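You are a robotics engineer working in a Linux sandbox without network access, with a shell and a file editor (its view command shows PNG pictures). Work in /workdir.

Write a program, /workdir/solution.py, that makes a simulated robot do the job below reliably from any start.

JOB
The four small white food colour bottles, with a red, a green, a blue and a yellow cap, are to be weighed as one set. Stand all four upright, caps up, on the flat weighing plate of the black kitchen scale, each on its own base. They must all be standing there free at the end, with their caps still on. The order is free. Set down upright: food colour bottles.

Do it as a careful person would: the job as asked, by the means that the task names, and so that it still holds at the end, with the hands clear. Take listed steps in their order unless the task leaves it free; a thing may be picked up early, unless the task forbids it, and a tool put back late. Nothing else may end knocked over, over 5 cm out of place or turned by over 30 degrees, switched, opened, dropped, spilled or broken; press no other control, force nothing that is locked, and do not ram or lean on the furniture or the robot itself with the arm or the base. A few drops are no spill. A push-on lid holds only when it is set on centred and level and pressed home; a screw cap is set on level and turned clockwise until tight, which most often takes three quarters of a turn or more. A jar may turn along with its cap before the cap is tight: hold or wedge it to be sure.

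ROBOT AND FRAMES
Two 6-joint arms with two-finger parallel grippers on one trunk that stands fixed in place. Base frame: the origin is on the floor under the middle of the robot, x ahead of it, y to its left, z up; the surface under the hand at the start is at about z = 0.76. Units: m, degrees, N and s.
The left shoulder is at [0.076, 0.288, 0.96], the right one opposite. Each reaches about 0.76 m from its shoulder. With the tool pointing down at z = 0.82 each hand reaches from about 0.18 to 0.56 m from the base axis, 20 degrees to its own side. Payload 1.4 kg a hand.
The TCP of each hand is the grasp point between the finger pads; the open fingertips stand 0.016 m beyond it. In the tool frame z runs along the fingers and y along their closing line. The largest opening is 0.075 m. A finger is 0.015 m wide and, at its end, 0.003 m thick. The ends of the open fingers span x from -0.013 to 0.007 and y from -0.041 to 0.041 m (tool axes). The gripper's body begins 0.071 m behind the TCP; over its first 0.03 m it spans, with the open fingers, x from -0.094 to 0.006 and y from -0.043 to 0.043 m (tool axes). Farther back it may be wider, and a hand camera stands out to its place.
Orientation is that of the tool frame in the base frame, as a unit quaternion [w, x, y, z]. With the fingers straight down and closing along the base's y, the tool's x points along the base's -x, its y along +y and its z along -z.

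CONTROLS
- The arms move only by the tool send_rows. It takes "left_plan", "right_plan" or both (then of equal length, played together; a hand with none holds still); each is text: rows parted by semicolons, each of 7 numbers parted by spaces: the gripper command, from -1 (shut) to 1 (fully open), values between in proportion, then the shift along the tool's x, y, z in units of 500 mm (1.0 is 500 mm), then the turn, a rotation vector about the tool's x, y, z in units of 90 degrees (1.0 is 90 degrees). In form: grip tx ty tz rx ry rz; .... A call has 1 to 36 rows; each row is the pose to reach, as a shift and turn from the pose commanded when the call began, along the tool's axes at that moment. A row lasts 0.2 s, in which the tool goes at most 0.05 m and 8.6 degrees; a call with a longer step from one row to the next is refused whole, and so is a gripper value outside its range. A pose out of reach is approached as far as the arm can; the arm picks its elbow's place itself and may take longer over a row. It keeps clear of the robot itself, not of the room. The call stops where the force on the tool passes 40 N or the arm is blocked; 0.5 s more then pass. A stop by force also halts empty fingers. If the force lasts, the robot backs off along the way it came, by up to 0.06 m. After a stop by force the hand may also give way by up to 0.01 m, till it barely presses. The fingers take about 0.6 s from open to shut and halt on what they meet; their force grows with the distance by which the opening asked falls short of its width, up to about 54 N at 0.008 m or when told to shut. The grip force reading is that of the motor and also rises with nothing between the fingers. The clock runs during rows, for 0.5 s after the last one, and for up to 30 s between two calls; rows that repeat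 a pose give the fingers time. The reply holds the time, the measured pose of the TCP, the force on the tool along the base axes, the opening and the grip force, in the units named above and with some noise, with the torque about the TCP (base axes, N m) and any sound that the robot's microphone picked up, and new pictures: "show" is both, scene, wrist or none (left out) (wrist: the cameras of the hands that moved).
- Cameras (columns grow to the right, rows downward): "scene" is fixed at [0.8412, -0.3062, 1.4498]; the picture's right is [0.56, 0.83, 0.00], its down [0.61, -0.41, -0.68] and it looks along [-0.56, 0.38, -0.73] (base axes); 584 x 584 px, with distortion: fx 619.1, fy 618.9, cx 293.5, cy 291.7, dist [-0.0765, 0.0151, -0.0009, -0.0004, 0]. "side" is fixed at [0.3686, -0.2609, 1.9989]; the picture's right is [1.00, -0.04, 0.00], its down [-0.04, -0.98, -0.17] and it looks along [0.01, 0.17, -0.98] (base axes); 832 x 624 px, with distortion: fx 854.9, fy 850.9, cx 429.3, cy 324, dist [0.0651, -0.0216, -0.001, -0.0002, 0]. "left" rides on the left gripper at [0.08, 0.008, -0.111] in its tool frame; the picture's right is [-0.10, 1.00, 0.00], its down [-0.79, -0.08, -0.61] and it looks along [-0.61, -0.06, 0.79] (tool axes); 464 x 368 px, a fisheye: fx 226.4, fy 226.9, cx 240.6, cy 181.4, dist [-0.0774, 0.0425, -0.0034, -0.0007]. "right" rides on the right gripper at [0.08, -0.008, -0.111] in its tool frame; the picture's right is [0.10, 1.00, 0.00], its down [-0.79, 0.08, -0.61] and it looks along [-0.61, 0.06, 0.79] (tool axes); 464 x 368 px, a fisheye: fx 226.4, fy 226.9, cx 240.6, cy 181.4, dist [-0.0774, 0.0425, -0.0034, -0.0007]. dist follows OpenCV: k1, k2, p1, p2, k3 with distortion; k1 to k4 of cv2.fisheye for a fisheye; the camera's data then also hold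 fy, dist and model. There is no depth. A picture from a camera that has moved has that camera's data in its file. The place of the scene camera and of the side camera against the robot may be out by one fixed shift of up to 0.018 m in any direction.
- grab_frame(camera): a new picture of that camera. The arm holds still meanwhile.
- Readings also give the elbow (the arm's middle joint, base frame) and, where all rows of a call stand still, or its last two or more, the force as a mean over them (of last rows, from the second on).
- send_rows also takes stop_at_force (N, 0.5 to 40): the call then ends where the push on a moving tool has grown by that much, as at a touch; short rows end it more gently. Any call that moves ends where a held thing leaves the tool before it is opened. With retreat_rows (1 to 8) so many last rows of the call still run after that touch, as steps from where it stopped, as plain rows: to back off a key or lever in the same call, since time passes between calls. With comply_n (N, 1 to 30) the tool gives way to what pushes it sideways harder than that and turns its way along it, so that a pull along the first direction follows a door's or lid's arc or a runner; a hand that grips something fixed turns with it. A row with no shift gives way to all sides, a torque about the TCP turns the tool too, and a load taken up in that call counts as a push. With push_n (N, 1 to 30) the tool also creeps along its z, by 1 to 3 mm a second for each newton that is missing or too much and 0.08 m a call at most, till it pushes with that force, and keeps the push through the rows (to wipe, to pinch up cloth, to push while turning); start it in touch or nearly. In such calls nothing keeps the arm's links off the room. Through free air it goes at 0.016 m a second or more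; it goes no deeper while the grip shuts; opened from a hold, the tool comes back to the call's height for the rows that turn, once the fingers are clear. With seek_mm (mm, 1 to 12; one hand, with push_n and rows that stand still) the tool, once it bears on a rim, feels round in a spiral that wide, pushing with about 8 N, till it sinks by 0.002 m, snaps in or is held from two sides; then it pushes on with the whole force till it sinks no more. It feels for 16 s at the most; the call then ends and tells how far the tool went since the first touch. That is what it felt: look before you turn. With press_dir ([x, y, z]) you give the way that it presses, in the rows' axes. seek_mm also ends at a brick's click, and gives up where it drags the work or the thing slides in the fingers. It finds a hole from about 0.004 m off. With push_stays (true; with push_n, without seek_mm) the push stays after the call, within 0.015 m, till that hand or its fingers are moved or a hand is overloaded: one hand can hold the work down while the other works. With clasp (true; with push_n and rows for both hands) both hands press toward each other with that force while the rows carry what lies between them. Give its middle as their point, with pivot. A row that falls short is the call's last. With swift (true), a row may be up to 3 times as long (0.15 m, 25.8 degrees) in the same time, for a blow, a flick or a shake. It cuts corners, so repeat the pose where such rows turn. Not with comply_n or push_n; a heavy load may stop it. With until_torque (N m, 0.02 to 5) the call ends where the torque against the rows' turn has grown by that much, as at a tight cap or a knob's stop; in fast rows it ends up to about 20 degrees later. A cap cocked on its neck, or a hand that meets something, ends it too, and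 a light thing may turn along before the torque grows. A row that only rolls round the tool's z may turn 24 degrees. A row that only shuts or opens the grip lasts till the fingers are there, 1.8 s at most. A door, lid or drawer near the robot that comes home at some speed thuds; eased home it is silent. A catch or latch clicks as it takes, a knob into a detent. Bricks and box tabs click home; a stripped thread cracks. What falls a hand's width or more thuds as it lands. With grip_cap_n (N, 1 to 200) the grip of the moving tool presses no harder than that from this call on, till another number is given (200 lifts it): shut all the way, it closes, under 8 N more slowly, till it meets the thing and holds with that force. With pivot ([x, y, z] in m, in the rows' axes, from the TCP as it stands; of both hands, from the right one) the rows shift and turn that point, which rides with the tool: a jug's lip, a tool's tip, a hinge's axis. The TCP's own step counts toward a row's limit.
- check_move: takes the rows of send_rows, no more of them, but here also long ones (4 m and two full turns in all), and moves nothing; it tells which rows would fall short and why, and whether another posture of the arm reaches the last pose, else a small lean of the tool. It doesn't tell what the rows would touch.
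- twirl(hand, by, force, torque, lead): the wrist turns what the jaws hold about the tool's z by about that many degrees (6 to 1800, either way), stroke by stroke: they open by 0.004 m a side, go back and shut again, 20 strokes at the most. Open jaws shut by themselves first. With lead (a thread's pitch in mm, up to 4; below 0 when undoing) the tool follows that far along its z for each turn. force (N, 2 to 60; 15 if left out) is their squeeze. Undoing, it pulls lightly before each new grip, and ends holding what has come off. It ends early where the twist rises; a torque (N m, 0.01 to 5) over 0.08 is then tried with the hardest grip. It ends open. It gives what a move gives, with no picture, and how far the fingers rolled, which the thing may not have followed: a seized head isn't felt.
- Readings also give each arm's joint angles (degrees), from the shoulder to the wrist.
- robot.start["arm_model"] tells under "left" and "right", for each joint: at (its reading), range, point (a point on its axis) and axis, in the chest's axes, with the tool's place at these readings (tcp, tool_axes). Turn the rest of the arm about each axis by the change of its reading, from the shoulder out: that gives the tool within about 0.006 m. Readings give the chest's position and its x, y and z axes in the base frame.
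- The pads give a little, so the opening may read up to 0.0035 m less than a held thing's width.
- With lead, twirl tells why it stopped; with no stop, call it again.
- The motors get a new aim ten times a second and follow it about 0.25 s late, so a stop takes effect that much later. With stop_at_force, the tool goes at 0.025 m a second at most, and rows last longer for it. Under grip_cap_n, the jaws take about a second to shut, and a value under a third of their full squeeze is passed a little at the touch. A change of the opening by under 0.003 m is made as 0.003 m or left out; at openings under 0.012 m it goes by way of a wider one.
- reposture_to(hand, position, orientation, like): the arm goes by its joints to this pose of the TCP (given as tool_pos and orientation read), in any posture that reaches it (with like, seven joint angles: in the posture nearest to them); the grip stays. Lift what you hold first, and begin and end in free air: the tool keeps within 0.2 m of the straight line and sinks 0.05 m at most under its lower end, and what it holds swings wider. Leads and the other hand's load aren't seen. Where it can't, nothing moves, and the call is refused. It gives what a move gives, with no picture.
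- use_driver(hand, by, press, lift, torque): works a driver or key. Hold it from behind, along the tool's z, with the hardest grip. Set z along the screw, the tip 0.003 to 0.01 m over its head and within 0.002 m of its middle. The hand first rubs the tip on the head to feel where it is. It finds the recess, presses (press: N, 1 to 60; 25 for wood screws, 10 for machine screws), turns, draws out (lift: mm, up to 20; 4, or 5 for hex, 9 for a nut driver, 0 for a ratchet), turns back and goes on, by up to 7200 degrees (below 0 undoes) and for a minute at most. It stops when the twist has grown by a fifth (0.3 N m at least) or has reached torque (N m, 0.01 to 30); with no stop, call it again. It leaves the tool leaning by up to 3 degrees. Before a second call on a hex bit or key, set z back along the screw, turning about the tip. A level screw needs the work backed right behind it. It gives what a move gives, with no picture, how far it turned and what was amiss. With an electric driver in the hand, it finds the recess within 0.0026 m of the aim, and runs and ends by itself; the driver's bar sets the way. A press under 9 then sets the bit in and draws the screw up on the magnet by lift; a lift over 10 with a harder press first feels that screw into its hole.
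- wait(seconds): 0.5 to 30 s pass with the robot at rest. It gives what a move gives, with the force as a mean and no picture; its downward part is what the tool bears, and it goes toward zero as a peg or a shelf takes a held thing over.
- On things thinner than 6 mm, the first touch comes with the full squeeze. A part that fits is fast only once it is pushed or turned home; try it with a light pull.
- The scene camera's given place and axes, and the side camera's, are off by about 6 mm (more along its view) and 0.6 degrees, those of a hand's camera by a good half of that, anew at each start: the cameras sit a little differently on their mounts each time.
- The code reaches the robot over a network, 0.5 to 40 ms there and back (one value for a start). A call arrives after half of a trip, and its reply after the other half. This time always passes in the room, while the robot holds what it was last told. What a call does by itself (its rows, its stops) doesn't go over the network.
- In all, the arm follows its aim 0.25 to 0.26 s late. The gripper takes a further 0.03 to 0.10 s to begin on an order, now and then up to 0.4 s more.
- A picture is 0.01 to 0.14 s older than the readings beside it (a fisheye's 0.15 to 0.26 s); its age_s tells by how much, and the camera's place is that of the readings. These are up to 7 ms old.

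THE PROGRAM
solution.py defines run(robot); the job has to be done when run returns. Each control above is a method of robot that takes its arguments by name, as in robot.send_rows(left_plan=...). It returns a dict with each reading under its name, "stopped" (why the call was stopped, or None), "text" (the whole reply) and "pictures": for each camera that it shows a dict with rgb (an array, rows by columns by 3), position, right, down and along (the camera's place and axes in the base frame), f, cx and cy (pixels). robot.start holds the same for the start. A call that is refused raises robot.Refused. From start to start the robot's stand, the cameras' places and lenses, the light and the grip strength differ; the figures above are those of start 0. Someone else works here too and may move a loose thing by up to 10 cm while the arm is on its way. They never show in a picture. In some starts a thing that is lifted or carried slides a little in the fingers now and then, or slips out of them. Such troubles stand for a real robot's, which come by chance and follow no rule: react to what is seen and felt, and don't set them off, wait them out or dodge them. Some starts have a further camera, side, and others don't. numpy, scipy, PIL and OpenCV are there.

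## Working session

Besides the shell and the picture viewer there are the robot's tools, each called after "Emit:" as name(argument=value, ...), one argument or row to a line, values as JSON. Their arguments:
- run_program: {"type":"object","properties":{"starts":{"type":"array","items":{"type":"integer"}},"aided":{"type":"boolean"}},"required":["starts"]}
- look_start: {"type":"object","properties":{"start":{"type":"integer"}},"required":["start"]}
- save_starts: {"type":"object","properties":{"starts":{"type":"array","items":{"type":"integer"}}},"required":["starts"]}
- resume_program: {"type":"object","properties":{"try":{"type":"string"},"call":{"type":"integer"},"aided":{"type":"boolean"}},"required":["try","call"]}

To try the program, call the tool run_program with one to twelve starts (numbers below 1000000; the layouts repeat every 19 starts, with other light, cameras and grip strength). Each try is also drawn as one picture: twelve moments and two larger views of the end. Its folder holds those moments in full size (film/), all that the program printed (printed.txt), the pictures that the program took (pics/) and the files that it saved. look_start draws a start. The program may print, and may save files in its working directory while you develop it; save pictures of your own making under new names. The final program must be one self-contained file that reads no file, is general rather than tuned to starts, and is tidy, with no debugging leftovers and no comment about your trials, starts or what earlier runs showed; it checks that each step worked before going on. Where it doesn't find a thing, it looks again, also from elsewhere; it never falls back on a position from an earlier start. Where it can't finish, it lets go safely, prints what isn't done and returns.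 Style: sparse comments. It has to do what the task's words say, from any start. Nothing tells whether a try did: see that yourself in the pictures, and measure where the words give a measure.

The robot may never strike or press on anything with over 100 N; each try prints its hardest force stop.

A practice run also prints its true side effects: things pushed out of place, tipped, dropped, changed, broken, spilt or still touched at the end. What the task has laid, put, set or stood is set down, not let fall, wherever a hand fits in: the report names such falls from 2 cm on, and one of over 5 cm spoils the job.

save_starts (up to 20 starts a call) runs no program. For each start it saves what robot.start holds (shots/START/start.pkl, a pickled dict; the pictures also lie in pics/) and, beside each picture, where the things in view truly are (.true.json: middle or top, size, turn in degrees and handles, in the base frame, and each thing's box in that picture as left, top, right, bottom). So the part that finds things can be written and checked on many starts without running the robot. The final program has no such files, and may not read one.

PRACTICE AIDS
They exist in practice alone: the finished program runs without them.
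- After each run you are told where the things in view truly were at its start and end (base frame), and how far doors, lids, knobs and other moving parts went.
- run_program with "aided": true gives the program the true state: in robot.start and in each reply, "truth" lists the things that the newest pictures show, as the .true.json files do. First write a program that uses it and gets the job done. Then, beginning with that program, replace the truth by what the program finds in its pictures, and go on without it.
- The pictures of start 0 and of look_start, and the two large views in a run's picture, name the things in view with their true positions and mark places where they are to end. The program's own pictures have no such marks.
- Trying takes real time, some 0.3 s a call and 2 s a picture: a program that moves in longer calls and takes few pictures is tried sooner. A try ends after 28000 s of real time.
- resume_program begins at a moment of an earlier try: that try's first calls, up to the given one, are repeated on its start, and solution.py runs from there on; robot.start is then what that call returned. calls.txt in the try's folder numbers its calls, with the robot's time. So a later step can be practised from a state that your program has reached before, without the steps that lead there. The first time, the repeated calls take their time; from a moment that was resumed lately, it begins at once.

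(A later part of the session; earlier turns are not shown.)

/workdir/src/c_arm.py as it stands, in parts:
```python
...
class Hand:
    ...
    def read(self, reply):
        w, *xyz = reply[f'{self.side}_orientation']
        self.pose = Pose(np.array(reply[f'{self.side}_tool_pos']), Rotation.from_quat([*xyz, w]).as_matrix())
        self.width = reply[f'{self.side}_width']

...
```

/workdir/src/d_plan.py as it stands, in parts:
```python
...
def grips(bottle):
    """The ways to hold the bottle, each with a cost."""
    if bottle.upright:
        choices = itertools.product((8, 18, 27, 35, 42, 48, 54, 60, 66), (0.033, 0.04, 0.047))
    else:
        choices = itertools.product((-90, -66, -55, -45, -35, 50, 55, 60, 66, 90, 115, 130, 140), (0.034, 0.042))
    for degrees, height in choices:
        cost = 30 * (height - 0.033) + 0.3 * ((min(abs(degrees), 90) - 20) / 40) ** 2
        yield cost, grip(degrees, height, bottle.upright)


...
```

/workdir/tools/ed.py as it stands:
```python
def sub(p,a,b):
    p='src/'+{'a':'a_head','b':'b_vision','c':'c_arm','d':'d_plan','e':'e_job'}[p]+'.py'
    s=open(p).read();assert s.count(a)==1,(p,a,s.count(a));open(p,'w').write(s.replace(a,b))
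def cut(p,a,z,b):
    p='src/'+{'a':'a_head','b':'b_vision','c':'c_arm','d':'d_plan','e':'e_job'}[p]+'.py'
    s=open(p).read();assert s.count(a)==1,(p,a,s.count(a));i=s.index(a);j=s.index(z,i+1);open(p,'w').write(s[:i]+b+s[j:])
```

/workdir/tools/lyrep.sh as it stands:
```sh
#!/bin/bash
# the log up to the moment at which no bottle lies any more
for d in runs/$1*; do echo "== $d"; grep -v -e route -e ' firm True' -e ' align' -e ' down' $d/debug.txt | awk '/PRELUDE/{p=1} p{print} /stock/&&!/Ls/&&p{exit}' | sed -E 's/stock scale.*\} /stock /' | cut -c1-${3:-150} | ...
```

```bash
cd /workdir && tools/lyrep.sh 016 30 140
```

```text
== runs/016_start12
  5  11.6 PRELUDE knocked yellow 23
 12  21.0 stock r[ 6 -8]s1.00 g[ 5 -8]s1.00 b[ 3 -6]s0.98 y[ 2 -4]Ls1.00
 12  21.0 plan blue right 0.77 t35 h33 w0.075 spots [533 -16 801] 1.2s
 15  26.4  sight True blue offset [ 1  2 -4] err [ 4 -4 -4] [533 -16 801] s0.78
 15  26.4 plan blue right 0.77 t35 h33 w0.075 spots [533 -16 801] 0.8s
 17  28.9  sight True blue offset [-1  6 -3] err [ 2  0 -3] [533 -16 801] s0.97
 20  33.7  pick True t36 h29 err[ 0  1 -4] true z/tilt [802   1] w0.0305 loose=False fit[-1  0 -2]
 23  36.5  hold 0.81 [ 540 -180  801]
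 37  49.2  touch True off [-1 -1 -1] dz [-31.1  -3.1  -4.3  -4.9  -4.   -0.8   0.2] t36 h29 err[-1 -2 -6] true z/tilt [802   1] w0.0305 loos
 43  56.3 stock r[ 6 -8]s1.00 g[ 5 -8]s1.00 b[ 4 -3]s0.92 y[ 2 -4]Ls1.00
 43  56.3 plan yellow right 7.84 t130 h34 w0.075 beds [573 -62 776]L15 1.0s
 46  61.4  sight True yellow offset [-4 -2  3] err [-2 -6  3] [573 -62 776]L14 s0.90
 46  61.4 plan yellow right 2.35 t130 h34 w0.075 beds [573 -62 776]L14 1.2s
 50  69.0  pick True t130 h39 err[-4  0  3] true z/tilt [776  90] w0.0307 loose=False fitNone
 53  71.9  hold 1.54 [500  58 776]L79
 68  86.3  touch True off [-2  0 -3] dz [-4.2 -4.9 -3.3 -1.2 -1.5  0.3  0. ] t130 h39 err[ 1 -2  0] true z/tilt [776  90] w0.0307 loose=Fals
 74  94.2 stock r[ 6 -8]s1.00 g[ 5 -8]s1.00 b[ 4 -3]s0.93 y[ 3 -8]Ls0.97
 74  94.2 plan yellow left 4.21 t50 h34 w0.075 spots [495  50 776]L78 1.0s
 78 102.2  sight True yellow offset [-6  8 -6] err [-3  0 -6] [495  50 776]L77 s1.00
 78 102.2 plan yellow left 0.92 t50 h34 w0.075 spots [495  50 776]L77 1.4s
 80 105.3  sight True yellow offset [-4  7 -5] err [-1 -2 -5] [495  50 776]L77 s1.00
 83 110.4  pick True t50 h32 err[ 0 -2 -5] true z/tilt [776  90] w0.0305 loose=False fit[ 2 -1  1]
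 86 113.1  hold 1.45 [500 -60 801]
104 130.0  touch True off [ 5 -5  8] dz [-2.4 -5.1 -4.  -0.4 -0.3  0.1  0.4] t50 h32 err[1 5 2] true z/tilt [802   4] w0.0305 loose=False fi
111 140.2 stock r[ 6 -8]s1.00 g[ 5 -8]s1.00 b[ 4 -3]s0.93 y[ 3 -5]s0.99
== runs/016_start13
  5  12.0 PRELUDE knocked blue 38
 12  22.3 stock r[ 7 14]s1.00 g[10 15]s1.00 b[15 16]Ls1.00 y[12 10]s0.86
 12  22.3 plan blue left 9.73 t140 h42 w0.075 beds [627 102 776]L33 0.3s
 16  29.4  sight True blue offset [-15 -18   0] err [ 0 -2  0] [627 102 776]L36 s0.99
 16  29.4 plan blue left 4.26 t140 h42 w0.075 beds [627 102 776]L36 1.4s
 20  37.7  pick True t140 h43 err[-1 -1  0] true z/tilt [776  90] w0.0309 loose=False fitNone
 23  40.7  hold 4.29 [260 -18 776]L-85
 40  59.6  touch True off [ 2 -7 -3] dz [-4.7 -3.4 -4.3 -2.3 -1.1 -0.4  0.1] t140 h43 err[ 1  8 -3] true z/tilt [776  90] w0.0307 loose=Fals
 47  70.0 stock r[ 7 14]s1.00 g[10 15]s1.00 b[ 5 12]Ls1.00 y[12 10]s0.86
 47  70.0 plan blue right 5.66 t-45 h34 w0.075 spots [256 -39 776]L-87 0.5s
 50  75.4  sight True blue offset [-3  8  7] err [ 2 20  7] [256 -39 776]L-87 s1.00
 50  75.4 plan blue right 2.75 t-45 h34 w0.075 spots [256 -39 776]L-87 1.3s
 52  78.5  sight True blue offset [-7  9  7] err [-2 21  7] [256 -39 776]L-88 s0.90
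 55  83.9  pick True t-44 h33 err[-5 21  7] true z/tilt [776  90] w0.0304 loose=False fitNone
 57  85.7  hold 3.87 [ 580 -180  801]
 79 109.5  touch True off [ -3  -1 -10] dz [-3.7 -4.4 -5.2 -3.1 -3.4 -0.1  0.1] t-44 h33 err[-3  2 -7] true z/tilt [805   5] w0.0304 loose=F
 85 119.5 stock r[ 7 14]s1.00 g[10 15]s1.00 b[4 5]s0.87 y[12 10]s0.87
== runs/016_start20
  5  12.0 PRELUDE knocked green 9
 12  21.6 stock r[ 6 -7]s1.00 g[ 0 -7]Ls0.98 b[-1 -5]s0.97 y[ 0 -2]s1.00
 12  21.6 plan green right 7.87 t115 h34 w0.075 beds [437  36 776]L15 0.7s
 15  26.4  sight True green offset [-11  26  24] err [-11  19  24] [437  36 776]L16 s0.98
 15  26.4 plan green right 2.38 t115 h34 w0.075 beds [437  36 776]L16 1.2s
 17  29.4  sight True green offset [-8 25 18] err [-8 18 18] [437  36 776]L16 s0.96
 20  34.4  pick True t116 h35 err[-8 14 18] true z/tilt [776  91] w0.03 loose=False fitNone
 23  37.4  hold 1.81 [380  98 776]L76
 39  53.5  touch True off [-1  0  2] dz [-3.3 -4.3 -2.4 -0.4 -0.2 -0.5  0.9] t116 h35 err[-9 16 20] true z/tilt [776  93] w0.03 loose=False 
 45  61.1 stock r[ 6 -7]s1.00 g[  2 -11]Ls0.92 b[-1 -5]s0.97 y[ 0 -2]s1.00
 45  61.1 plan green left 4.14 t50 h34 w0.075 spots [379  95 776]L76 1.1s
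 50  69.7  sight True green offset [-4  2  0] err [-3 -7  0] [378  97 776]L76 s1.00
 50  69.7 plan green left 0.85 t50 h34 w0.075 spots [378  97 776]L76 3.3s
 52  74.8  sight True green offset [-3  3  2] err [-2 -6  2] [378  97 776]L77 s1.00
 55  79.8  pick True t50 h33 err[-2 -7  2] true z/tilt [776  91] w0.0304 loose=False fit[-1  0 -1]
 57  81.7  hold 1.40 [460  60 801]
 75 100.0  touch True off [ 0  0 -8] dz [-3.5 -5.3 -3.4 -3.7 -4.7 -0.2  0.1] t50 h33 err[ 0  1 -7] true z/tilt [802   1] w0.0304 loose=False
 82 109.5 stock r[ 6 -7]s1.00 g[ 1 -8]s1.00 b[-1 -5]s0.97 y[ 0 -2]s1.00
== runs/016_start3
  5  12.1 PRELUDE knocked yellow 41
 12  22.7 stock r[ -3 -12]s1.00 g[ -3 -13]s1.00 b[ -4 -12]s1.00 y[ -6 -12]Ls1.00
 12  22.7 plan blue right 0.15 t48 h33 w0.075 slots [626  28 801] 0.3s
 16  27.3  sight True blue offset [ 2 18  0] err [-2  6  0] [627  28 801] s0.88
 16  27.3 plan blue right 0.26 t48 h33 w0.075 slots [627  28 801] 1.5s
 18  30.7  sight True blue offset [ 3 15  0] err [-1  3  0] [627  28 801] s1.00
 22  37.1  pick True t49 h30 err[ 2  0 -1] true z/tilt [802   1] w0.0314 loose=False fit[-1  0 -1]
 25  40.0  hold 0.05 [ 503 -205  819]
 42  55.8  touch True off [ 4  2 -3] dz [-3.8 -3.7 -3.6 -3.5 -1.7  0.1  0.2] t49 h30 err[ 0  1 -4] true z/tilt [820   2] w0.0308 loose=False
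 48  62.9 stock r[ -3 -13]s1.00 g[ -3 -13]s1.00 b[-3 -9]s1.00m20 y[ -6 -12]Ls1.00
 48  62.9 plan yellow right 9.18 t130 h34 w0.075 beds [663 -45 776]L35 0.4s
 52  67.2  sight True yellow offset [-1 16  1] err [-6  4  1] [663 -45 776]L33 s0.99
 52  67.2 plan None 1.7s
 55  71.7 stock r[ -3 -13]s1.00 g[ -3 -13]s1.00 b[-3 -9]s1.00m20 y[ -6 -12]Ls1.00
 55  71.7 plan green right 0.14 t27 h33 w0.075 slots [487  67 801] 0.3s
 58  75.7  sight True green offset [-2 16 -1] err [-5  4 -1] [487  67 801] s0.75
 58  75.7 plan green right 0.13 t27 h33 w0.075 slots [487  67 801] 0.7s
 60  78.2  sight True green offset [-1 14  1] err [-4  1  1] [487  67 801] s0.93
 63  83.5  pick True t28 h30 err[-2 -1  0] true z/tilt [802   2] w0.0305 loose=False fit[0 0 0]
 66  86.5  hold 0.37 [ 506 -135  819]
 82 100.1  touch True off [ 1  1 -2] dz [-3.2 -3.4 -4.4 -3.8 -2.6 -0.3  0.1] t28 h30 err[-1 -3 -3] true z/tilt [820   3] w0.0305 loose=False
 88 106.8 stock r[ -3 -13]s1.00 g[ -3 -10]s0.98m20 b[-3 -9]s1.00m20 y[ -6 -12]Ls1.00
 88 106.8 plan red right 0.00 t18 h33 w0.075 slots [357  27 801] 0.2s
 91 110.3  sight True red offset [-2 16 -4] err [-5  3 -4] [357  27 801] s0.79
 91 110.3 plan red right 0.00 t18 h33 w0.075 slots [357  27 801] 0.8s
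 93 113.0  sight True red offset [-1 13  0] err [-4  0  0] [357  27 801] s0.92
 96 118.2  pick True t19 h31 err[-2 -1 -1] true z/tilt [802   2] w0.0307 loose=False fit[ 0  0 -1]
 99 120.9  hold 0.29 [ 433 -201  819]
114 135.0  touch True off [ 1 -1 -3] dz [-3.4 -4.1 -3.5 -5.4 -1.1 -0.1  0.1] t19 h31 err[-1 -1 -4] true z/tilt [820   2] w0.0307 loose=False
120 140.9 stock r[ -3 -10]s1.00m14 g[ -3 -10]s0.98m21 b[-3 -9]s1.00m20 y[ -6 -12]Ls1.00
== runs/016_start6
  5  12.3 PRELUDE knocked blue -26
 12  23.3 stock r[  2 -20]s1.00 g[  0 -20]s0.99 b[ -6 -17]Ls1.00 y[ -3 -16]s0.93
 12  23.3 plan yellow right 0.11 t35 h33 w0.075 slots [627 -86 801] 0.2s
 15  27.6  sight True yellow offset [-3 15  3] err [-6 -1  3] [627 -86 801] s0.76
 15  27.6 plan yellow right 0.15 t35 h33 w0.075 slots [627 -86 801] 1.5s
 17  30.9  sight True yellow offset [-5 15  4] err [-8 -1  4] [627 -86 801] s1.00
 20  36.4  pick True t36 h33 err[-6 -3  3] true z/tilt [802   2] w0.031 loose=False fit[0 2 0]
 23  39.3  hold 0.09 [ 500 -203  819]
 40  54.4  touch True off [ 7  1 -2] dz [-3.8 -3.9 -4.  -3.5 -1.3  0.   0. ] t36 h33 err[-6 -2  1] true z/tilt [820   3] w0.0306 loose=False
 46  60.7 stock r[  2 -20]s1.00 g[  0 -20]s0.99 b[ -6 -17]Ls1.00 y[  1 -12]s1.00m6
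 46  60.7 plan green right 0.09 t35 h33 w0.075 slots [490  60 801] 0.2s
 49  64.6  sight True green offset [-7 19  5] err [-7 -1  5] [490  60 801] s0.78
 49  64.6 plan green right 0.09 t35 h33 w0.075 slots [490  60 801] 1.0s
 51  67.4  sight True green offset [-6 15  6] err [-6 -5  6] [490  60 801] s0.98
 54  72.2  pick True t36 h36 err[-7 -6  5] true z/tilt [802   2] w0.0313 loose=False fit[0 0 0]
 57  75.1  hold 0.47 [ 503 -133  819]
 74  90.0  touch True off [ 3  1 -4] dz [-3.1 -4.1 -5.  -2.9 -3.7 -0.3  0.1] t36 h36 err[-9  0  2] true z/tilt [820   2] w0.031 loose=False 
 80  96.8 stock r[  2 -20]s1.00 g[  0 -14]s1.00m12 b[ -5 -17]Ls1.00 y[  1 -12]s1.00m6
 80  96.8 plan red right 0.00 t18 h33 w0.075 slots [362  20 801] 0.1s
 83 100.4  sight True red offset [-8 20  2] err [-6  1  2] [362  20 801] s0.78
 83 100.4 plan red right 0.00 t18 h33 w0.075 slots [362  20 801] 0.8s
 85 103.0  sight True red offset [-8 17  6] err [-7 -2  6] [362  20 801] s0.95
 88 107.9  pick True t19 h33 err[-5 -3  5] true z/tilt [802   2] w0.0306 loose=False fit[0 0 0]
 91 110.6  hold 0.10 [ 430 -201  819]
107 125.5  touch True off [ 1  0 -3] dz [-4.6 -3.5 -4.5 -3.7 -2.2 -0.2  0.1] t19 h33 err[-5 -5  2] true z/tilt [820   2] w0.0306 loose=False
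113 131.8 stock r[  2 -13]s1.00m15 g[  0 -14]s1.00m13 b[ -5 -17]Ls1.00 y[  1 -12]s1.00m6
113 131.8 plan None 0.2s
115 135.7 plan None 0.2s
== runs/016_start7
  5  12.2 PRELUDE knocked red -17
 13  22.9 stock r[4 7]Ls1.00 g[4 5]s0.97 b[2 6]s0.88 y[3 7]s0.83
 13  22.9 plan red right 7.75 t66 h34 w0.075 beds [305 -66 776]L-14 1.7s
 17  28.7  sight True red offset [-2  9  0] err [ 2 16  0] [305 -66 776]L-11 s1.00
 20  32.5  sight True red offset [-5 10  7] err [ 0 20  7] [306 -63 776]L-11 s1.00
 20  32.5 plan red right 2.60 t90 h34 w0.075 beds [306 -63 776]L-11 3.1s
 22  35.4  sight True red offset [-6  7  4] err [-1 17  4] [306 -63 776]L-11 s1.00
 25  40.5  pick True t91 h33 err[-2 11  4] true z/tilt [776  90] w0.0304 loose=False fit[1 2 0]
 28  43.3  hold 1.91 [259  22 776]L-49
 42  57.5  touch True off [-2 -1  2] dz [-1.6 -0.5 -0.1 -1.7 -1.  -0.3  0.3] t91 h33 err[-9 13  5] true z/tilt [776  90] w0.0304 loose=False
 48  65.5 stock r[5 7]Ls1.00 g[4 5]s0.98 b[3 6]s0.88 y[3 7]s0.85
 48  65.5 plan red right 3.79 t50 h34 w0.075 spots [264  21 776]L-55 0.7s
 51  71.3  sight True red offset [-4  7  6] err [ 1 14  6] [264  21 776]L-51 s1.00
 51  71.3 plan red right 0.83 t50 h34 w0.075 spots [264  21 776]L-51 1.2s
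 53  74.3  sight True red offset [-9  4  4] err [-4 11  4] [264  21 776]L-51 s1.00
 56  79.3  pick True t50 h32 err[-8  7  4] true z/tilt [776  90] w0.0306 loose=False fit[1 0 0]
 58  81.2  hold 1.44 [300 100 801]
 73  97.5  touch True off [ 6 10 15] dz [-24.1  -3.7  -0.9  -0.1  -0.5  -0.2   1.1] t50 h32 err[-11  14  19] true z/tilt [802   3] w0.0306 l
 79 105.1 stock r[4 4]s1.00 g[4 5]s0.97 b[3 6]s0.89 y[3 7]s0.85
```

```bash
cd /workdir && grep -h MOVED runs/009*/debug.txt runs/011*/debug.txt runs/008*/debug.txt | cut -c1-120 | head -40; cat > /tmp/e8.py <<'EOF'
exec(open('tools/ed.py').read())
sub('d','''itertools.product((-90, -66, -55, -45, -35, 50, 55, 60, 66, 90, 115, 130, 140), (0.034, 0.042))''','''itertools.product((-90, -66, -55, -45, -35, 50, 55, 60, 66, 90, 115, 130, 140), (0.034, 0.042, 0.018))''')
sub('d','30 * (height - 0.033)','30 * abs(height - 0.033)')
EOF
python3 /tmp/e8.py; python3 tools/cov.py 150 60
```

```text
 14  19.5   !! MOVED ['blue', 'food'] [580  40 801   0] -> [576  48 802   4]
 48  57.1   !! MOVED ['yellow', 'food'] [580 -70 801   0] -> [578 -64 802   2]
 77  88.7   !! MOVED ['green', 'food'] [440  80 801   0] -> [434  86 802   4]
189 208.5   !! MOVED ['blue', 'food'] [ 457 -140  819    0] -> [ 457 -147  820    2]
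 25  29.3   !! MOVED ['yellow', 'food'] [581 -74 829   0] -> [580 -74 801   0]
132 143.4   !! MOVED ['red', 'food'] [ 437 -122  827    2] -> [ 439 -123  819    0]
133 145.4   !! MOVED ['yellow', 'food'] [ 511 -126  820    6] -> [ 508 -120  819    0]
 13  19.5   !! MOVED ['yellow', 'food'] [580 -70 801   0] -> [576 -62 802   4]
 80  90.0   !! MOVED ['green', 'food'] [440  80 801   0] -> [434  85 802   5]
 57  63.0   !! MOVED ['yellow', 'food'] [ 523 -126  813    4] -> [ 523 -123  801    0]
 14  19.7   !! MOVED ['yellow', 'food'] [630 -70 801   0] -> [634 -78 802   0]
133 141.2   !! MOVED ['yellow', 'food'] [ 410 -244  819    0] -> [ 414 -249  821    7]
134 143.2   !! MOVED ['yellow', 'food'] [ 414 -249  821    7] -> [ 411 -242  819    0]
ok 146 of 150 mean steps 1.49 cpu 3.4
{'red': '43/43', 'green': '42/42', 'blue': '36/36', 'yellow': '25/29'}
27 yellow [ 654 -124  776] -64 bR48:0 gR27:0 rR18:0
36 yellow [603 -49 776] 66 gR27:0 rR18:0
39 yellow [ 651 -111  776] -70 bR48:0 gR27:0 rR18:0
120 yellow [647 -34 776] 55 X bR54:1 gR35:0 rR18:0
```

```bash
cd /workdir && ./build.sh && wc -l solution.py src/*.py && cat src/a_head.py src/b_vision.py
```

```text
1407 solution.py
  1407 solution.py
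   132 src/a_head.py
   356 src/b_vision.py
   205 src/c_arm.py
   267 src/d_plan.py
   447 src/e_job.py
  2814 total
"""Stand the four food colour bottles on the weighing plate of the kitchen scale."""
import collections
import functools
import itertools
from dataclasses import dataclass

import cv2
import numpy as np
from scipy import ndimage
from scipy.spatial.transform import Rotation

UP = np.array([0.0, 0.0, 1.0])
LEVEL = 1 - UP
ACROSS = np.array([0.0, 1.0, 0.0])  # the fingers' closing line, in the tool's axes
TABLE_Z = 0.76

HUES = {'red': -3, 'green': 130, 'blue': -136, 'yellow': 45}
BODY_R, CAP_R = 0.016, 0.010
BAND_LOW, BAND_TOP, SHOULDER, CAP_LOW, CAP_MID, HEIGHT = 0.044, 0.051, 0.055, 0.070, 0.078, 0.086

# The scale's own x axis runs from its display to its far end.
SCALE_HALF = np.array([0.1085, 0.083])
SCALE_CORNER, SCALE_HEIGHT = 0.02, 0.018
PLATE_Z = TABLE_Z + SCALE_HEIGHT
PLATE_MID, PLATE_HALF = np.array([0.018, 0.0]), np.array([0.070, 0.073])
DISPLAY_MID, DISPLAY_HALF = np.array([-0.086, 0.0]), np.array([0.0125, 0.030])


def norm(v):
    return np.linalg.norm(v, axis=-1)


def unit(v):
    return v / (norm(v)[..., None] + 1e-12)


def dot(a, b):
    return (a * b).sum(-1)


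def heading(angle):
    return np.stack([np.cos(angle), np.sin(angle), np.zeros_like(angle, float)], -1)


def bearing(v):
    return np.arctan2(v[..., 1], v[..., 0])


def box_distance(xy, half, corner=0.0):
    """Signed distance from a rounded box that is centred on the origin."""
    over = np.abs(xy) - half + corner
    return norm(np.maximum(over, 0)) + np.minimum(over.max(-1), 0) - corner


@dataclass
class Bottle:
    foot: np.ndarray
    axis: np.ndarray
    score: float = 1.0

    def at(self, height):
        return self.foot + height * self.axis

    @property
    def middle(self):
        return self.at(HEIGHT / 2)

    @property
    def upright(self):
        return self.axis[2] > 0.85

    @property
    def lowest(self):
        return self.foot[2] + min(HEIGHT * self.axis[2], 0) - BODY_R * norm(self.axis[:2])

    def moved(self, shift):
        return Bottle(self.foot + shift, self.axis, self.score)

    def squared(self):
        """Exactly upright or exactly level."""
        axis = UP if self.upright else heading(bearing(self.axis))
        return Bottle(self.at(SHOULDER) - SHOULDER * axis, axis, self.score)

    def centred(self):
        """In the tool's axes: as the closed fingers hold it, midway between them."""
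        return Bottle(self.foot * (1 - ACROSS), unit(self.axis * (1 - ACROSS)))

    def near(self, other, distance):
        return norm(self.middle - other.middle) < distance and dot(self.axis, other.axis) > 0.9

    def spheres(self):
        return self.at(np.array([[0.012], [0.03], [0.048], [0.076]])), np.array([0.018, 0.016, 0.016, 0.012])

    def distance(self, points):
        height = (points - self.foot) @ self.axis
        outward = norm(points - self.at(height[..., None])) - np.interp(height, (SHOULDER, CAP_LOW), (BODY_R, CAP_R))
        return np.hypot(np.maximum(outward, 0), height - np.clip(height, 0, HEIGHT))


@dataclass
class Scale:
    top: np.ndarray
    yaw: float
    score: float = 1.0

    @property
    def axes(self):
        return heading(self.yaw + np.array([0, np.pi / 2]))

    def local(self, points):
        return (points - self.top) @ self.axes.T

    def world(self, xy):
        return self.top + xy @ self.axes

    def moved(self, shift):
        return Scale(self.top + shift, self.yaw, self.score)

    def edge_distance(self, points):
        return box_distance(self.local(points), SCALE_HALF, SCALE_CORNER)

    def near(self, other, distance):
        return norm(self.top - other.top) < distance and np.cos(self.yaw - other.yaw) > 0.99

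    def level(self, point):
        """The height of the surface under a point."""
        return PLATE_Z if self.edge_distance(point) < 0 else TABLE_Z

    def plate_margin(self, bottle):
        return -box_distance(self.local(bottle.foot) - PLATE_MID, PLATE_HALF) - BODY_R


# ---------------------------------------------------------------- seeing

SURE_BOTTLE, SURE_BAND, SURE_SCALE, SURE_MOVE = 0.55, 0.45, 0.6, 0.75
CELL = 0.01
GRID = np.stack(np.meshgrid(np.arange(0.1, 0.9, CELL), np.arange(-0.7, 0.7, CELL), [TABLE_Z], indexing='ij'), -1)[:, :, 0]


class View:
    """A picture with its camera model. `hidden` marks what the robot itself covers."""

    def __init__(self, picture, shift=0.0, tcp=None):
        self.rgb = np.asarray(picture['rgb'], np.float32)[..., :3]
        self.eye = np.asarray(picture['position'], float) + shift
        self.axes = np.array([picture['right'], picture['down'], picture['along']], float)
        self.focal = np.array([picture['f'], picture.get('fy', picture['f'])], float)
        self.centre = np.array([picture['cx'], picture['cy']], float)
        self.dist = np.asarray(picture.get('dist', np.zeros(5)), float)
        self.fisheye = picture.get('model') == 'fisheye'
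        self.tcp = tcp
        self.hidden = np.zeros(self.rgb.shape[:2], np.uint8)
        if self.fisheye:
            rows, cols = np.indices(self.hidden.shape)
            self.hidden[np.hypot(cols - self.centre[0], rows - self.centre[1]) > self.focal[0]] = 1

    def project(self, points):
        p = (points - self.eye) @ self.axes.T
        k = self.dist
        if self.fisheye:
            r = norm(p[..., :2]) + 1e-12
            t = np.minimum(np.arctan2(r, p[..., 2]), 1.6)
            t2 = t * t
            xy = p[..., :2] * (t * (1 + t2 * (k[0] + t2 * (k[1] + t2 * (k[2] + t2 * k[3])))) / r)[..., None]
        else:
            x, y = np.moveaxis(np.clip(p[..., :2] / np.maximum(p[..., 2:], 1e-3), -1.2, 1.2), -1, 0)
            r2 = x * x + y * y
            gain = 1 + r2 * (k[0] + r2 * (k[1] + r2 * k[4]))
            xy = np.stack([x * gain + 2 * k[2] * x * y + k[3] * (r2 + 2 * x * x),
                           y * gain + 2 * k[3] * x * y + k[2] * (r2 + 2 * y * y)], -1)
        return xy * self.focal + self.centre

    def ray(self, pixel):
        xy = ((np.asarray(pixel, float) - self.centre) / self.focal).reshape(1, 1, 2)
        undo = cv2.fisheye.undistortPoints if self.fisheye else cv2.undistortPoints
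        return unit(np.append(undo(xy, np.eye(3), self.dist), 1) @ self.axes)

    def slide_to(self, point, z):
        """The point of the same line of sight that lies at height z."""
        sight = point - self.eye
        return self.eye + sight * (z - self.eye[2]) / min(sight[2], -1e-3)

    def hide(self, centres, radii, margin):
        radii = radii + margin
        ranges = norm(centres - self.eye)
        ahead = ((centres - self.eye) @ self.axes[2] > 0) & (ranges > radii + 0.01)
        sizes = self.focal[0] * radii / np.maximum(ranges, 1e-3)
        for (u, v), size in zip(self.project(centres[ahead]), sizes[ahead]):
            cv2.circle(self.hidden, (int(u), int(v)), int(size + 1), 1, -1)

    def shows(self, pixels):
        return sample(self.hidden, pixels, outside=1, order=0) == 0

    def tint(self, colour):
        """Per pixel: a field that is linear across the colour's edges, and the colour's share."""
        r, g, b = np.moveaxis(self.rgb, -1, 0)
        chroma = (r - (g + b) / 2 + 0.866j * (g - b)) * np.exp(-1j * np.radians(HUES[colour]))
        amount = chroma.real - 0.8 * np.abs(chroma.imag)
        value = self.rgb.max(-1)
        return amount - 0.15 * value, np.clip((amount / (value + 12) - 0.13) / 0.15, 0, 1)


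def sample(image, pixels, outside=0.0, order=1):
    return ndimage.map_coordinates(image, [pixels[..., 1], pixels[..., 0]], order=order, cval=outside)


def fit_outline(view, field, outline, prior, count, reaches, least_step, masked=False):
    """Fit the parameters of `outline` to the places where `field` falls off outward.

    outline(x) gives the points, the same nudged along the edge, and nudged outward.
    prior(x) gives residuals in standard deviations. Returns x, which points matched, which show.
    """
    x = np.zeros(count)
    for reach in reaches:
        pixels, ahead, beyond = view.project(outline(x))
        normals = unit((ahead - pixels)[:, ::-1] * [1, -1])
        normals *= np.sign(dot(normals, beyond - pixels))[:, None]
        steps = np.arange(-reach - 1, reach + 1.01, 0.5)
        lines = pixels[:, None] + steps[:, None] * normals[:, None]
        profile = sample(field, lines, outside=np.nan)
        if masked:
            profile[~view.shows(lines)] = np.nan
        fall = profile[:, :-4] - profile[:, 4:]
        shown = np.isfinite(fall[:, fall.shape[1] // 2])
        fall = np.nan_to_num(fall)
        steps = steps[2:-2]
        peak = np.argmax(fall * (1 - 0.4 * np.abs(steps) / reach), 1).clip(1, len(steps) - 2)
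        before, best, after = (fall[np.arange(len(peak)), peak + d] for d in (-1, 0, 1))
        offsets = steps[peak] + np.clip(0.25 * (after - before) / np.maximum(2 * best - before - after, 1e-6), -0.5, 0.5)
        found = shown & (best > least_step)
        nudges = x + 1e-4 * np.eye(count)
        slopes = np.array([dot(view.project(outline(n)[0]) - pixels, normals) for n in nudges]).T / 1e-4
        pull = prior(x)
        pull_slopes = np.array([prior(n) - pull for n in nudges]).T / 1e-4
        noise = max(0.6, reach / 4)
        change = np.zeros(count)
        for spread in (4, 2, 1.5, 1.5):
            weight = found / np.hypot(1, (offsets - slopes @ change) / (spread * noise)) ** 2 / noise
            change = np.linalg.lstsq(np.vstack([slopes * weight[:, None], pull_slopes]),
                                     np.r_[offsets * weight, -pull], rcond=None)[0]
        x = x + change
    return x, found & (np.abs(offsets - slopes @ change) < reaches[-1] - 0.6), shown


def marks(radius, angles, heights, face=0):
    """Points on a bottle as (radius, angle from the side facing the camera, height, face).

    face 1 or -1: on the near or far side when seen from above the cap, swapped from below.
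    """
    return np.array([(radius, np.radians(a), h, face) for a in angles for h in np.atleast_1d(heights)])


def edge_marks(points, along, outward):
    return np.stack([points, points + (*along, 0), points + (*outward, 0)])


ARC = (-66, -48, -30, -10, 10, 30, 48, 66)
ROUND, LENGTHWISE = (0, 0.02, 0), (0, 0, 1e-3)
BOTTLE_EDGES = np.hstack([
    edge_marks(marks(CAP_R, (-86, 86), (0.073, 0.076, 0.079, 0.082)), LENGTHWISE, (1e-3, 0, 0)),
    edge_marks(marks(CAP_R - 0.0005, ARC[1:-1], HEIGHT, -1), ROUND, (1e-3, 0, 1e-3)),
    edge_marks(marks(BODY_R, (-85, 85), (0.046, 0.0475, 0.049)), LENGTHWISE, (1e-3, 0, 0)),
    edge_marks(marks(BODY_R, ARC, BAND_TOP), ROUND, (0, 0, 1e-3)),
    edge_marks(marks(BODY_R, ARC, BAND_LOW), ROUND, (0, 0, -1e-3))])
CAP_PATCH = np.vstack([marks(0.007, (-90, 0, 90), (0.074, 0.082), 1), marks(0.007, (-45, 0, 45), 0.084, -1)])
CAP_SIDE_PATCH = marks(CAP_R, (-30, 0, 30), (0.076, 0.082))
BY_CAP_PATCH = np.vstack([marks(0.0135, (-90, 90), (0.074, 0.079, 0.084)), marks(0.013, (-50, 0, 50), 0.089, -1)])
SHOULDER_PATCH = marks(0.015, (-50, -25, 0, 25, 50), 0.058)
BAND_PATCH = marks(BODY_R, ARC, (BAND_LOW + BAND_TOP) / 2)
WIDE_BAND_PATCH = marks(BODY_R, np.linspace(-75, 75, 9), np.linspace(BAND_LOW + 0.001, BAND_TOP - 0.001, 3))
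BY_BAND_PATCH = marks(BODY_R, ARC, (BAND_LOW - 0.003, BAND_TOP + 0.003))
LABEL_PATCH = np.vstack([marks(BODY_R, ARC[1:-1], 0.038), marks(0.021, (-90, 90), 0.047)])


def on_bottle(points, foot, axis, eye):
    foot, axis = foot[..., None, :], axis[..., None, :]
    sight = eye - foot - CAP_MID * axis
    rise = dot(sight, axis)[..., None]
    front = unit(sight - rise * axis)
    radius, angle, height, face = np.moveaxis(points[..., None], -2, 0)
    flip = np.where(face == 0, 1, face * np.sign(rise))
    return foot + height * axis + radius * (np.cos(angle) * flip * front + np.sin(angle) * np.cross(axis, front))


def bottle_scores(view, tint, foot, axis):
    """How well a coloured cap, a white shoulder and a coloured band show at these poses (0 to 1)."""
    def means(patch):
        pixels = view.project(on_bottle(patch, foot, axis, view.eye))
        return [sample(image, pixels).mean(-1) for image in tint]

    cap, by_cap, shoulder, band, label = map(means, (CAP_PATCH, BY_CAP_PATCH, SHOULDER_PATCH, BAND_PATCH, LABEL_PATCH))
    sight = foot + BAND_TOP * axis - view.eye
    thickness = (BAND_TOP - BAND_LOW) * view.focal[0] * norm(np.cross(sight, axis)) / dot(sight, sight)
    # From the foot end only the cap's side shows and the body covers the shoulder, so the band has to be plain.
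    away = dot(unit(sight), axis)
    cap = np.where(away > 0.2, means(CAP_SIDE_PATCH), cap)
    shoulder = np.where((away > 0.7) & (thickness > 2.6), label, shoulder)
    white = (shoulder[0] + label[0]) / 2
    contrast = (band[0] - white) / np.maximum(cap[0] - white, 10)
    banded = np.clip((contrast + 0.06) / (np.clip(0.2 * thickness - 0.2, 0, 0.8) + 0.1), 0, 1)
    return np.clip(cap[1] - 0.7 * by_cap[1], 0, 1) * (1 - np.maximum(shoulder[1], label[1])) * (0.25 + 0.75 * banded)


def refine_bottle(view, tint, guess):
    """Fit a bottle's pose. A hand's camera may be off by more than a fixed one, in height and in tilt."""
    height, lean = (0.003, 0.01) if view.tcp is None else (0.03, 0.05)
    spread = np.r_[0.03, 0.03, height, (lean, lean, lean) if guess.upright else (0.2, 0.2, 0.05)]
    across = np.linalg.svd(guess.axis[None])[2][1:]

    def pose(x):
        axis = unit(guess.axis + x[3:] @ across)
        return guess.middle + x[:3] - HEIGHT / 2 * axis, axis

    size = view.focal[0] / norm(guess.middle - view.eye)
    reaches = np.maximum(np.array([0.003, 0.003, 0.002, 0.001]) * size, 2).round()
    x = fit_outline(view, tint[0], lambda x: on_bottle(BOTTLE_EDGES, *pose(x), view.eye),
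                    lambda x: np.r_[x[:3], x[3:] @ across] / spread, 5, reaches, 6)[0]
    return Bottle(*pose(x), float(bottle_scores(view, tint, *pose(x))))


def find_band(view, colour, tool, held):
    """How far the held bottle's coloured band shows along the bottle and across the fingers from its place, or None."""
    slides, offsets = np.meshgrid(np.arange(-0.06, 0.014, 0.001), np.arange(-0.008, 0.0085, 0.001))
    shifts = np.outer(slides, held.axis) + np.outer(offsets, ACROSS)
    share, feet = view.tint(colour)[1], tool.world(held.foot + shifts)
    band, beside = (sample(share, view.project(on_bottle(patch, feet, tool.R @ held.axis, view.eye))).mean(-1)
                    for patch in (WIDE_BAND_PATCH, BY_BAND_PATCH))
    scores = band - beside
    if scores.max() < SURE_BAND:
        return None
    return np.average(shifts, 0, np.maximum(scores - 0.9 * scores.max(), 0))


def cap_spots(view, share):
    """Lines of sight to round spots of the colour, each with the range at which it has a cap's size."""
    depth = cv2.distanceTransform((cv2.blur(share, (3, 3)) > 0.5).astype(np.uint8), cv2.DIST_L2, cv2.DIST_MASK_PRECISE)
    peaks, count = ndimage.label((depth > 2) & (depth >= cv2.dilate(depth, np.ones((7, 7))) - 0.3))
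    for index, box in enumerate(ndimage.find_objects(peaks), 1):
        rows, cols = np.nonzero(peaks[box] == index)
        pixel = cols.mean() + box[1].start, rows.mean() + box[0].start
        yield view.ray(pixel), view.focal[0] * CAP_R / depth[box].max()


def find_bottles(view, colour):
    """The bottles of this colour that stand or lie at table height in the view, best first."""
    tint = view.tint(colour)
    axes = np.vstack([UP, heading(np.radians(np.arange(0, 360, 12)))])
    levels = TABLE_Z + np.where(axes[:, 2] > 0, CAP_MID, BODY_R)
    found = []
    for ray, reach in cap_spots(view, tint[1]):
        away = np.clip(axes @ ray, 0, 0.9)[:, None]
        reach = reach * (1 - 0.6 * away)
        if view.tcp is None:
            ranges = (levels[:, None] + SCALE_HEIGHT / 2 - view.eye[2]) / min(ray[2], -0.01)
            likely = np.abs(np.log(ranges / reach)) < 0.45 + 0.3 * away
        else:
            ranges = reach * np.geomspace(0.66, 1.25 + 0.4 * away[:, 0], 12, axis=1)
            likely = np.abs(view.eye[2] + ranges * ray[2] - levels[:, None] - SCALE_HEIGHT / 2) < 0.025 + 0.11 * ranges
            likely &= ranges < 0.5
        caps = view.eye + ranges[..., None] * ray - (CAP_R * np.tan(np.arcsin(away)) * axes)[:, None]
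        likely &= (caps[..., 0] > 0.1) & (norm(caps[..., :2]) < 0.95)
        for family in (axes[:, 2] > 0, axes[:, 2] == 0):
            which, step = np.nonzero(likely & family[:, None])
            if not len(which):
                continue
            lifts = np.array([-0.002, 0.001, 0.004, 0.007])[:, None, None]
            feet = caps[which, step] + (lifts - CAP_MID) * axes[which]
            scores = bottle_scores(view, tint, feet, axes[which])
            lift, best = np.unravel_index(scores.argmax(), scores.shape)
            if scores.max() > 0.2:
                found.append(refine_bottle(view, tint, Bottle(feet[lift, best], axes[which[best]])))
    return sorted(found, key=lambda bottle: -bottle.score)


def scale_rim(spacing=0.01):
    """Points round the scale's top and their outward directions, in its own axes."""
    inner = SCALE_HALF - SCALE_CORNER
    points, normals = [], []
    for quarter, signs in enumerate(((1, 1), (-1, 1), (-1, -1), (1, -1))):
        corner = inner * signs
        for out in heading(np.radians(90 * quarter + np.array([15, 45, 75])))[:, :2]:
            points.append(corner + SCALE_CORNER * out)
            normals.append(out)
        out, along = heading(np.radians(90 * quarter + np.array([90, 180])))[:, :2]
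        for step in np.arange(spacing / 2, 2 * abs(inner @ along), spacing):
            points.append(corner + SCALE_CORNER * out + step * along)
            normals.append(out)
    return np.array(points), np.array(normals)


RIM, RIM_OUT = scale_rim()


def facing(view, scale):
    """The scale, turned end for end if its light display shows at the far end."""
    grid = np.array(list(itertools.product((-0.6, 0, 0.6), np.linspace(-0.8, 0.8, 7)))) * DISPLAY_HALF
    patches = DISPLAY_MID + grid + np.array([[[0, 0]], [[2.2 * DISPLAY_HALF[0], 0]]])
    contrasts = []
    for sign in (1, -1):
        pixels = view.project(scale.world(sign * patches))
        display, beside = np.percentile(sample(view.rgb[..., 1], pixels), 65, axis=1)
        contrasts.append((display - beside) / 255 if view.shows(pixels).mean() > 0.8 else 0)
    return Scale(scale.top, scale.yaw + np.pi * (contrasts[1] > contrasts[0] + 0.15), scale.score)


def refine_scale(view, guess):
    """Fit the rim. Also gives the tilt and the height by which a hand's camera turns out to be off."""
    on_hand = view.tcp is not None
    pivot = view.tcp if on_hand else view.eye
    nearer = UP if on_hand else unit(view.eye - guess.top)
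    spread = np.array([0.03, 0.03, 0.012, 0.06, 0.06, 0.2] if on_hand else [0.03, 0.03, 0.02, 2e-4, 2e-4, 0.2])
    size = view.focal[0] / norm(guess.top - view.eye)
    reaches = np.maximum(np.array([0.016, 0.012, 0.008, 0.006, 0.006]) * size, 3).round()
    # Wipe out the lettering, and let the step up to the table outweigh reflections in the glass.
    grey = ndimage.grey_opening(view.rgb.mean(-1), 2 * int(0.004 * size) + 1)
    darkness = -np.minimum(grey / np.percentile(grey[view.hidden == 0], 80), 1) ** 2

    def fit(top):
        def outline(x):
            scale = Scale(top + x[:3] * LEVEL + x[2] * nearer, guess.yaw + x[5])
            rim, out = scale.world(RIM), RIM_OUT @ scale.axes
            # Where the rim faces the camera, the dark side wall lies under it.
            rim = rim - np.where(dot(view.eye - rim, out) > 0, 0.7 * SCALE_HEIGHT, 0)[:, None] * UP
            points = np.stack([rim, rim + 1e-3 * np.cross(UP, out), rim + 1e-3 * out])
            return pivot + (points - pivot) @ Rotation.from_rotvec([x[3], x[4], 0]).as_matrix()

        x, matched, shown = fit_outline(view, darkness, outline, lambda x: x / spread, 6, reaches, 0.1, masked=True)
        score = matched.sum() / (0.75 * shown.sum() + 0.25 * len(shown))
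        return Scale(top + x[:3] * LEVEL, guess.yaw + x[5], score), Rotation.from_rotvec([x[3], x[4], 0]), x[2]

    nudges = np.vstack([np.zeros(3), 0.012 * guess.axes, -0.012 * guess.axes])[:5 if on_hand else 1]
    return max(map(fit, guess.top + nudges), key=lambda result: result[0].score)


def find_scale(view, near=None):
    """The scale as a dark slab of the right outline, or None. Finding it also levels a hand camera's view."""
    cell = 0.005
    middle, span = (np.array([0.5, 0.0]), (0.5, 0.7)) if near is None else (near.top[:2], (0.28, 0.28))
    xs, ys = (middle[i] + np.arange(-span[i], span[i], cell) for i in (0, 1))
    pixels = view.project(np.stack(np.meshgrid(xs, ys, [PLATE_Z], indexing='ij'), -1)[:, :, 0])
    shown = view.shows(pixels)
    if shown.sum() < 500:
        return None
    grey = sample(view.rgb.mean(-1), pixels)
    light = np.where(shown, np.clip(4 * grey / np.percentile(grey[shown], 85) - 2.3, -1, 1), 0).astype(np.float32)
    offsets = np.stack(np.meshgrid(*[np.arange(-32, 33) * cell] * 2, [0], indexing='ij'), -1)[:, :, 0]
    peaks = []
    for yaw in np.radians(np.arange(-90, 90, 5)):
        rim = Scale(np.zeros(3), yaw).edge_distance(offsets)
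        inside, outside = (rim < -0.002) & (rim > -0.022), (rim > 0.004) & (rim < 0.024)
        kernel = np.float32(outside / outside.sum() - inside / inside.sum())
        match = cv2.filter2D(light, -1, kernel, borderType=cv2.BORDER_CONSTANT)
        i, j = np.unravel_index(match.argmax(), match.shape)
        peaks.append(Scale(np.array([xs[i], ys[j], PLATE_Z]), yaw, match[i, j]))
    guess = max(peaks, key=lambda peak: peak.score)
    if guess.score < 0.5:
        return None
    if np.cos(guess.yaw - (bearing(guess.top) if near is None else near.yaw)) < 0:
        guess.yaw += np.pi
    scale, tilt, rise = refine_scale(view, guess)
    if scale.score < SURE_SCALE:
        return None
    if view.tcp is not None:
        view.eye, view.axes = view.tcp + tilt.apply(view.eye - view.tcp) - rise * UP, tilt.apply(view.axes)
    return scale


def track_scale(view, known, within):
    """The scale as fitted near its known place, or elsewhere if the view leaves no doubt; else None."""
    fit = refine_scale(view, known)[0]
    if fit.score > SURE_SCALE and fit.near(known, within):
        return fit
    fit = find_scale(view, known)
    return fit if fit and (fit.score > SURE_MOVE or fit.near(known, within)) else None


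def bare_cells(view, scale):
    """Which cells of the table's grid show at all, and which have the colour found round the scale."""
    pixels = view.project(GRID)
    shown = view.shows(pixels) & (view.eye[2] - TABLE_Z > 0.4 * norm(GRID - view.eye))
    ring = shown & (np.abs(scale.edge_distance(GRID) - 0.055) < 0.03)
    if ring.sum() < 50:
        return ring & False, ring & False
    colours = np.stack([sample(plane, pixels) for plane in cv2.split(cv2.blur(view.rgb, (3, 3)))], -1)
    ratios = colours / np.maximum(np.median(colours[ring], 0), 1)
    return shown, shown & (np.ptp(ratios, axis=-1) < 0.1) & (np.abs(ratios.mean(-1) - 0.95) < 0.33)
```

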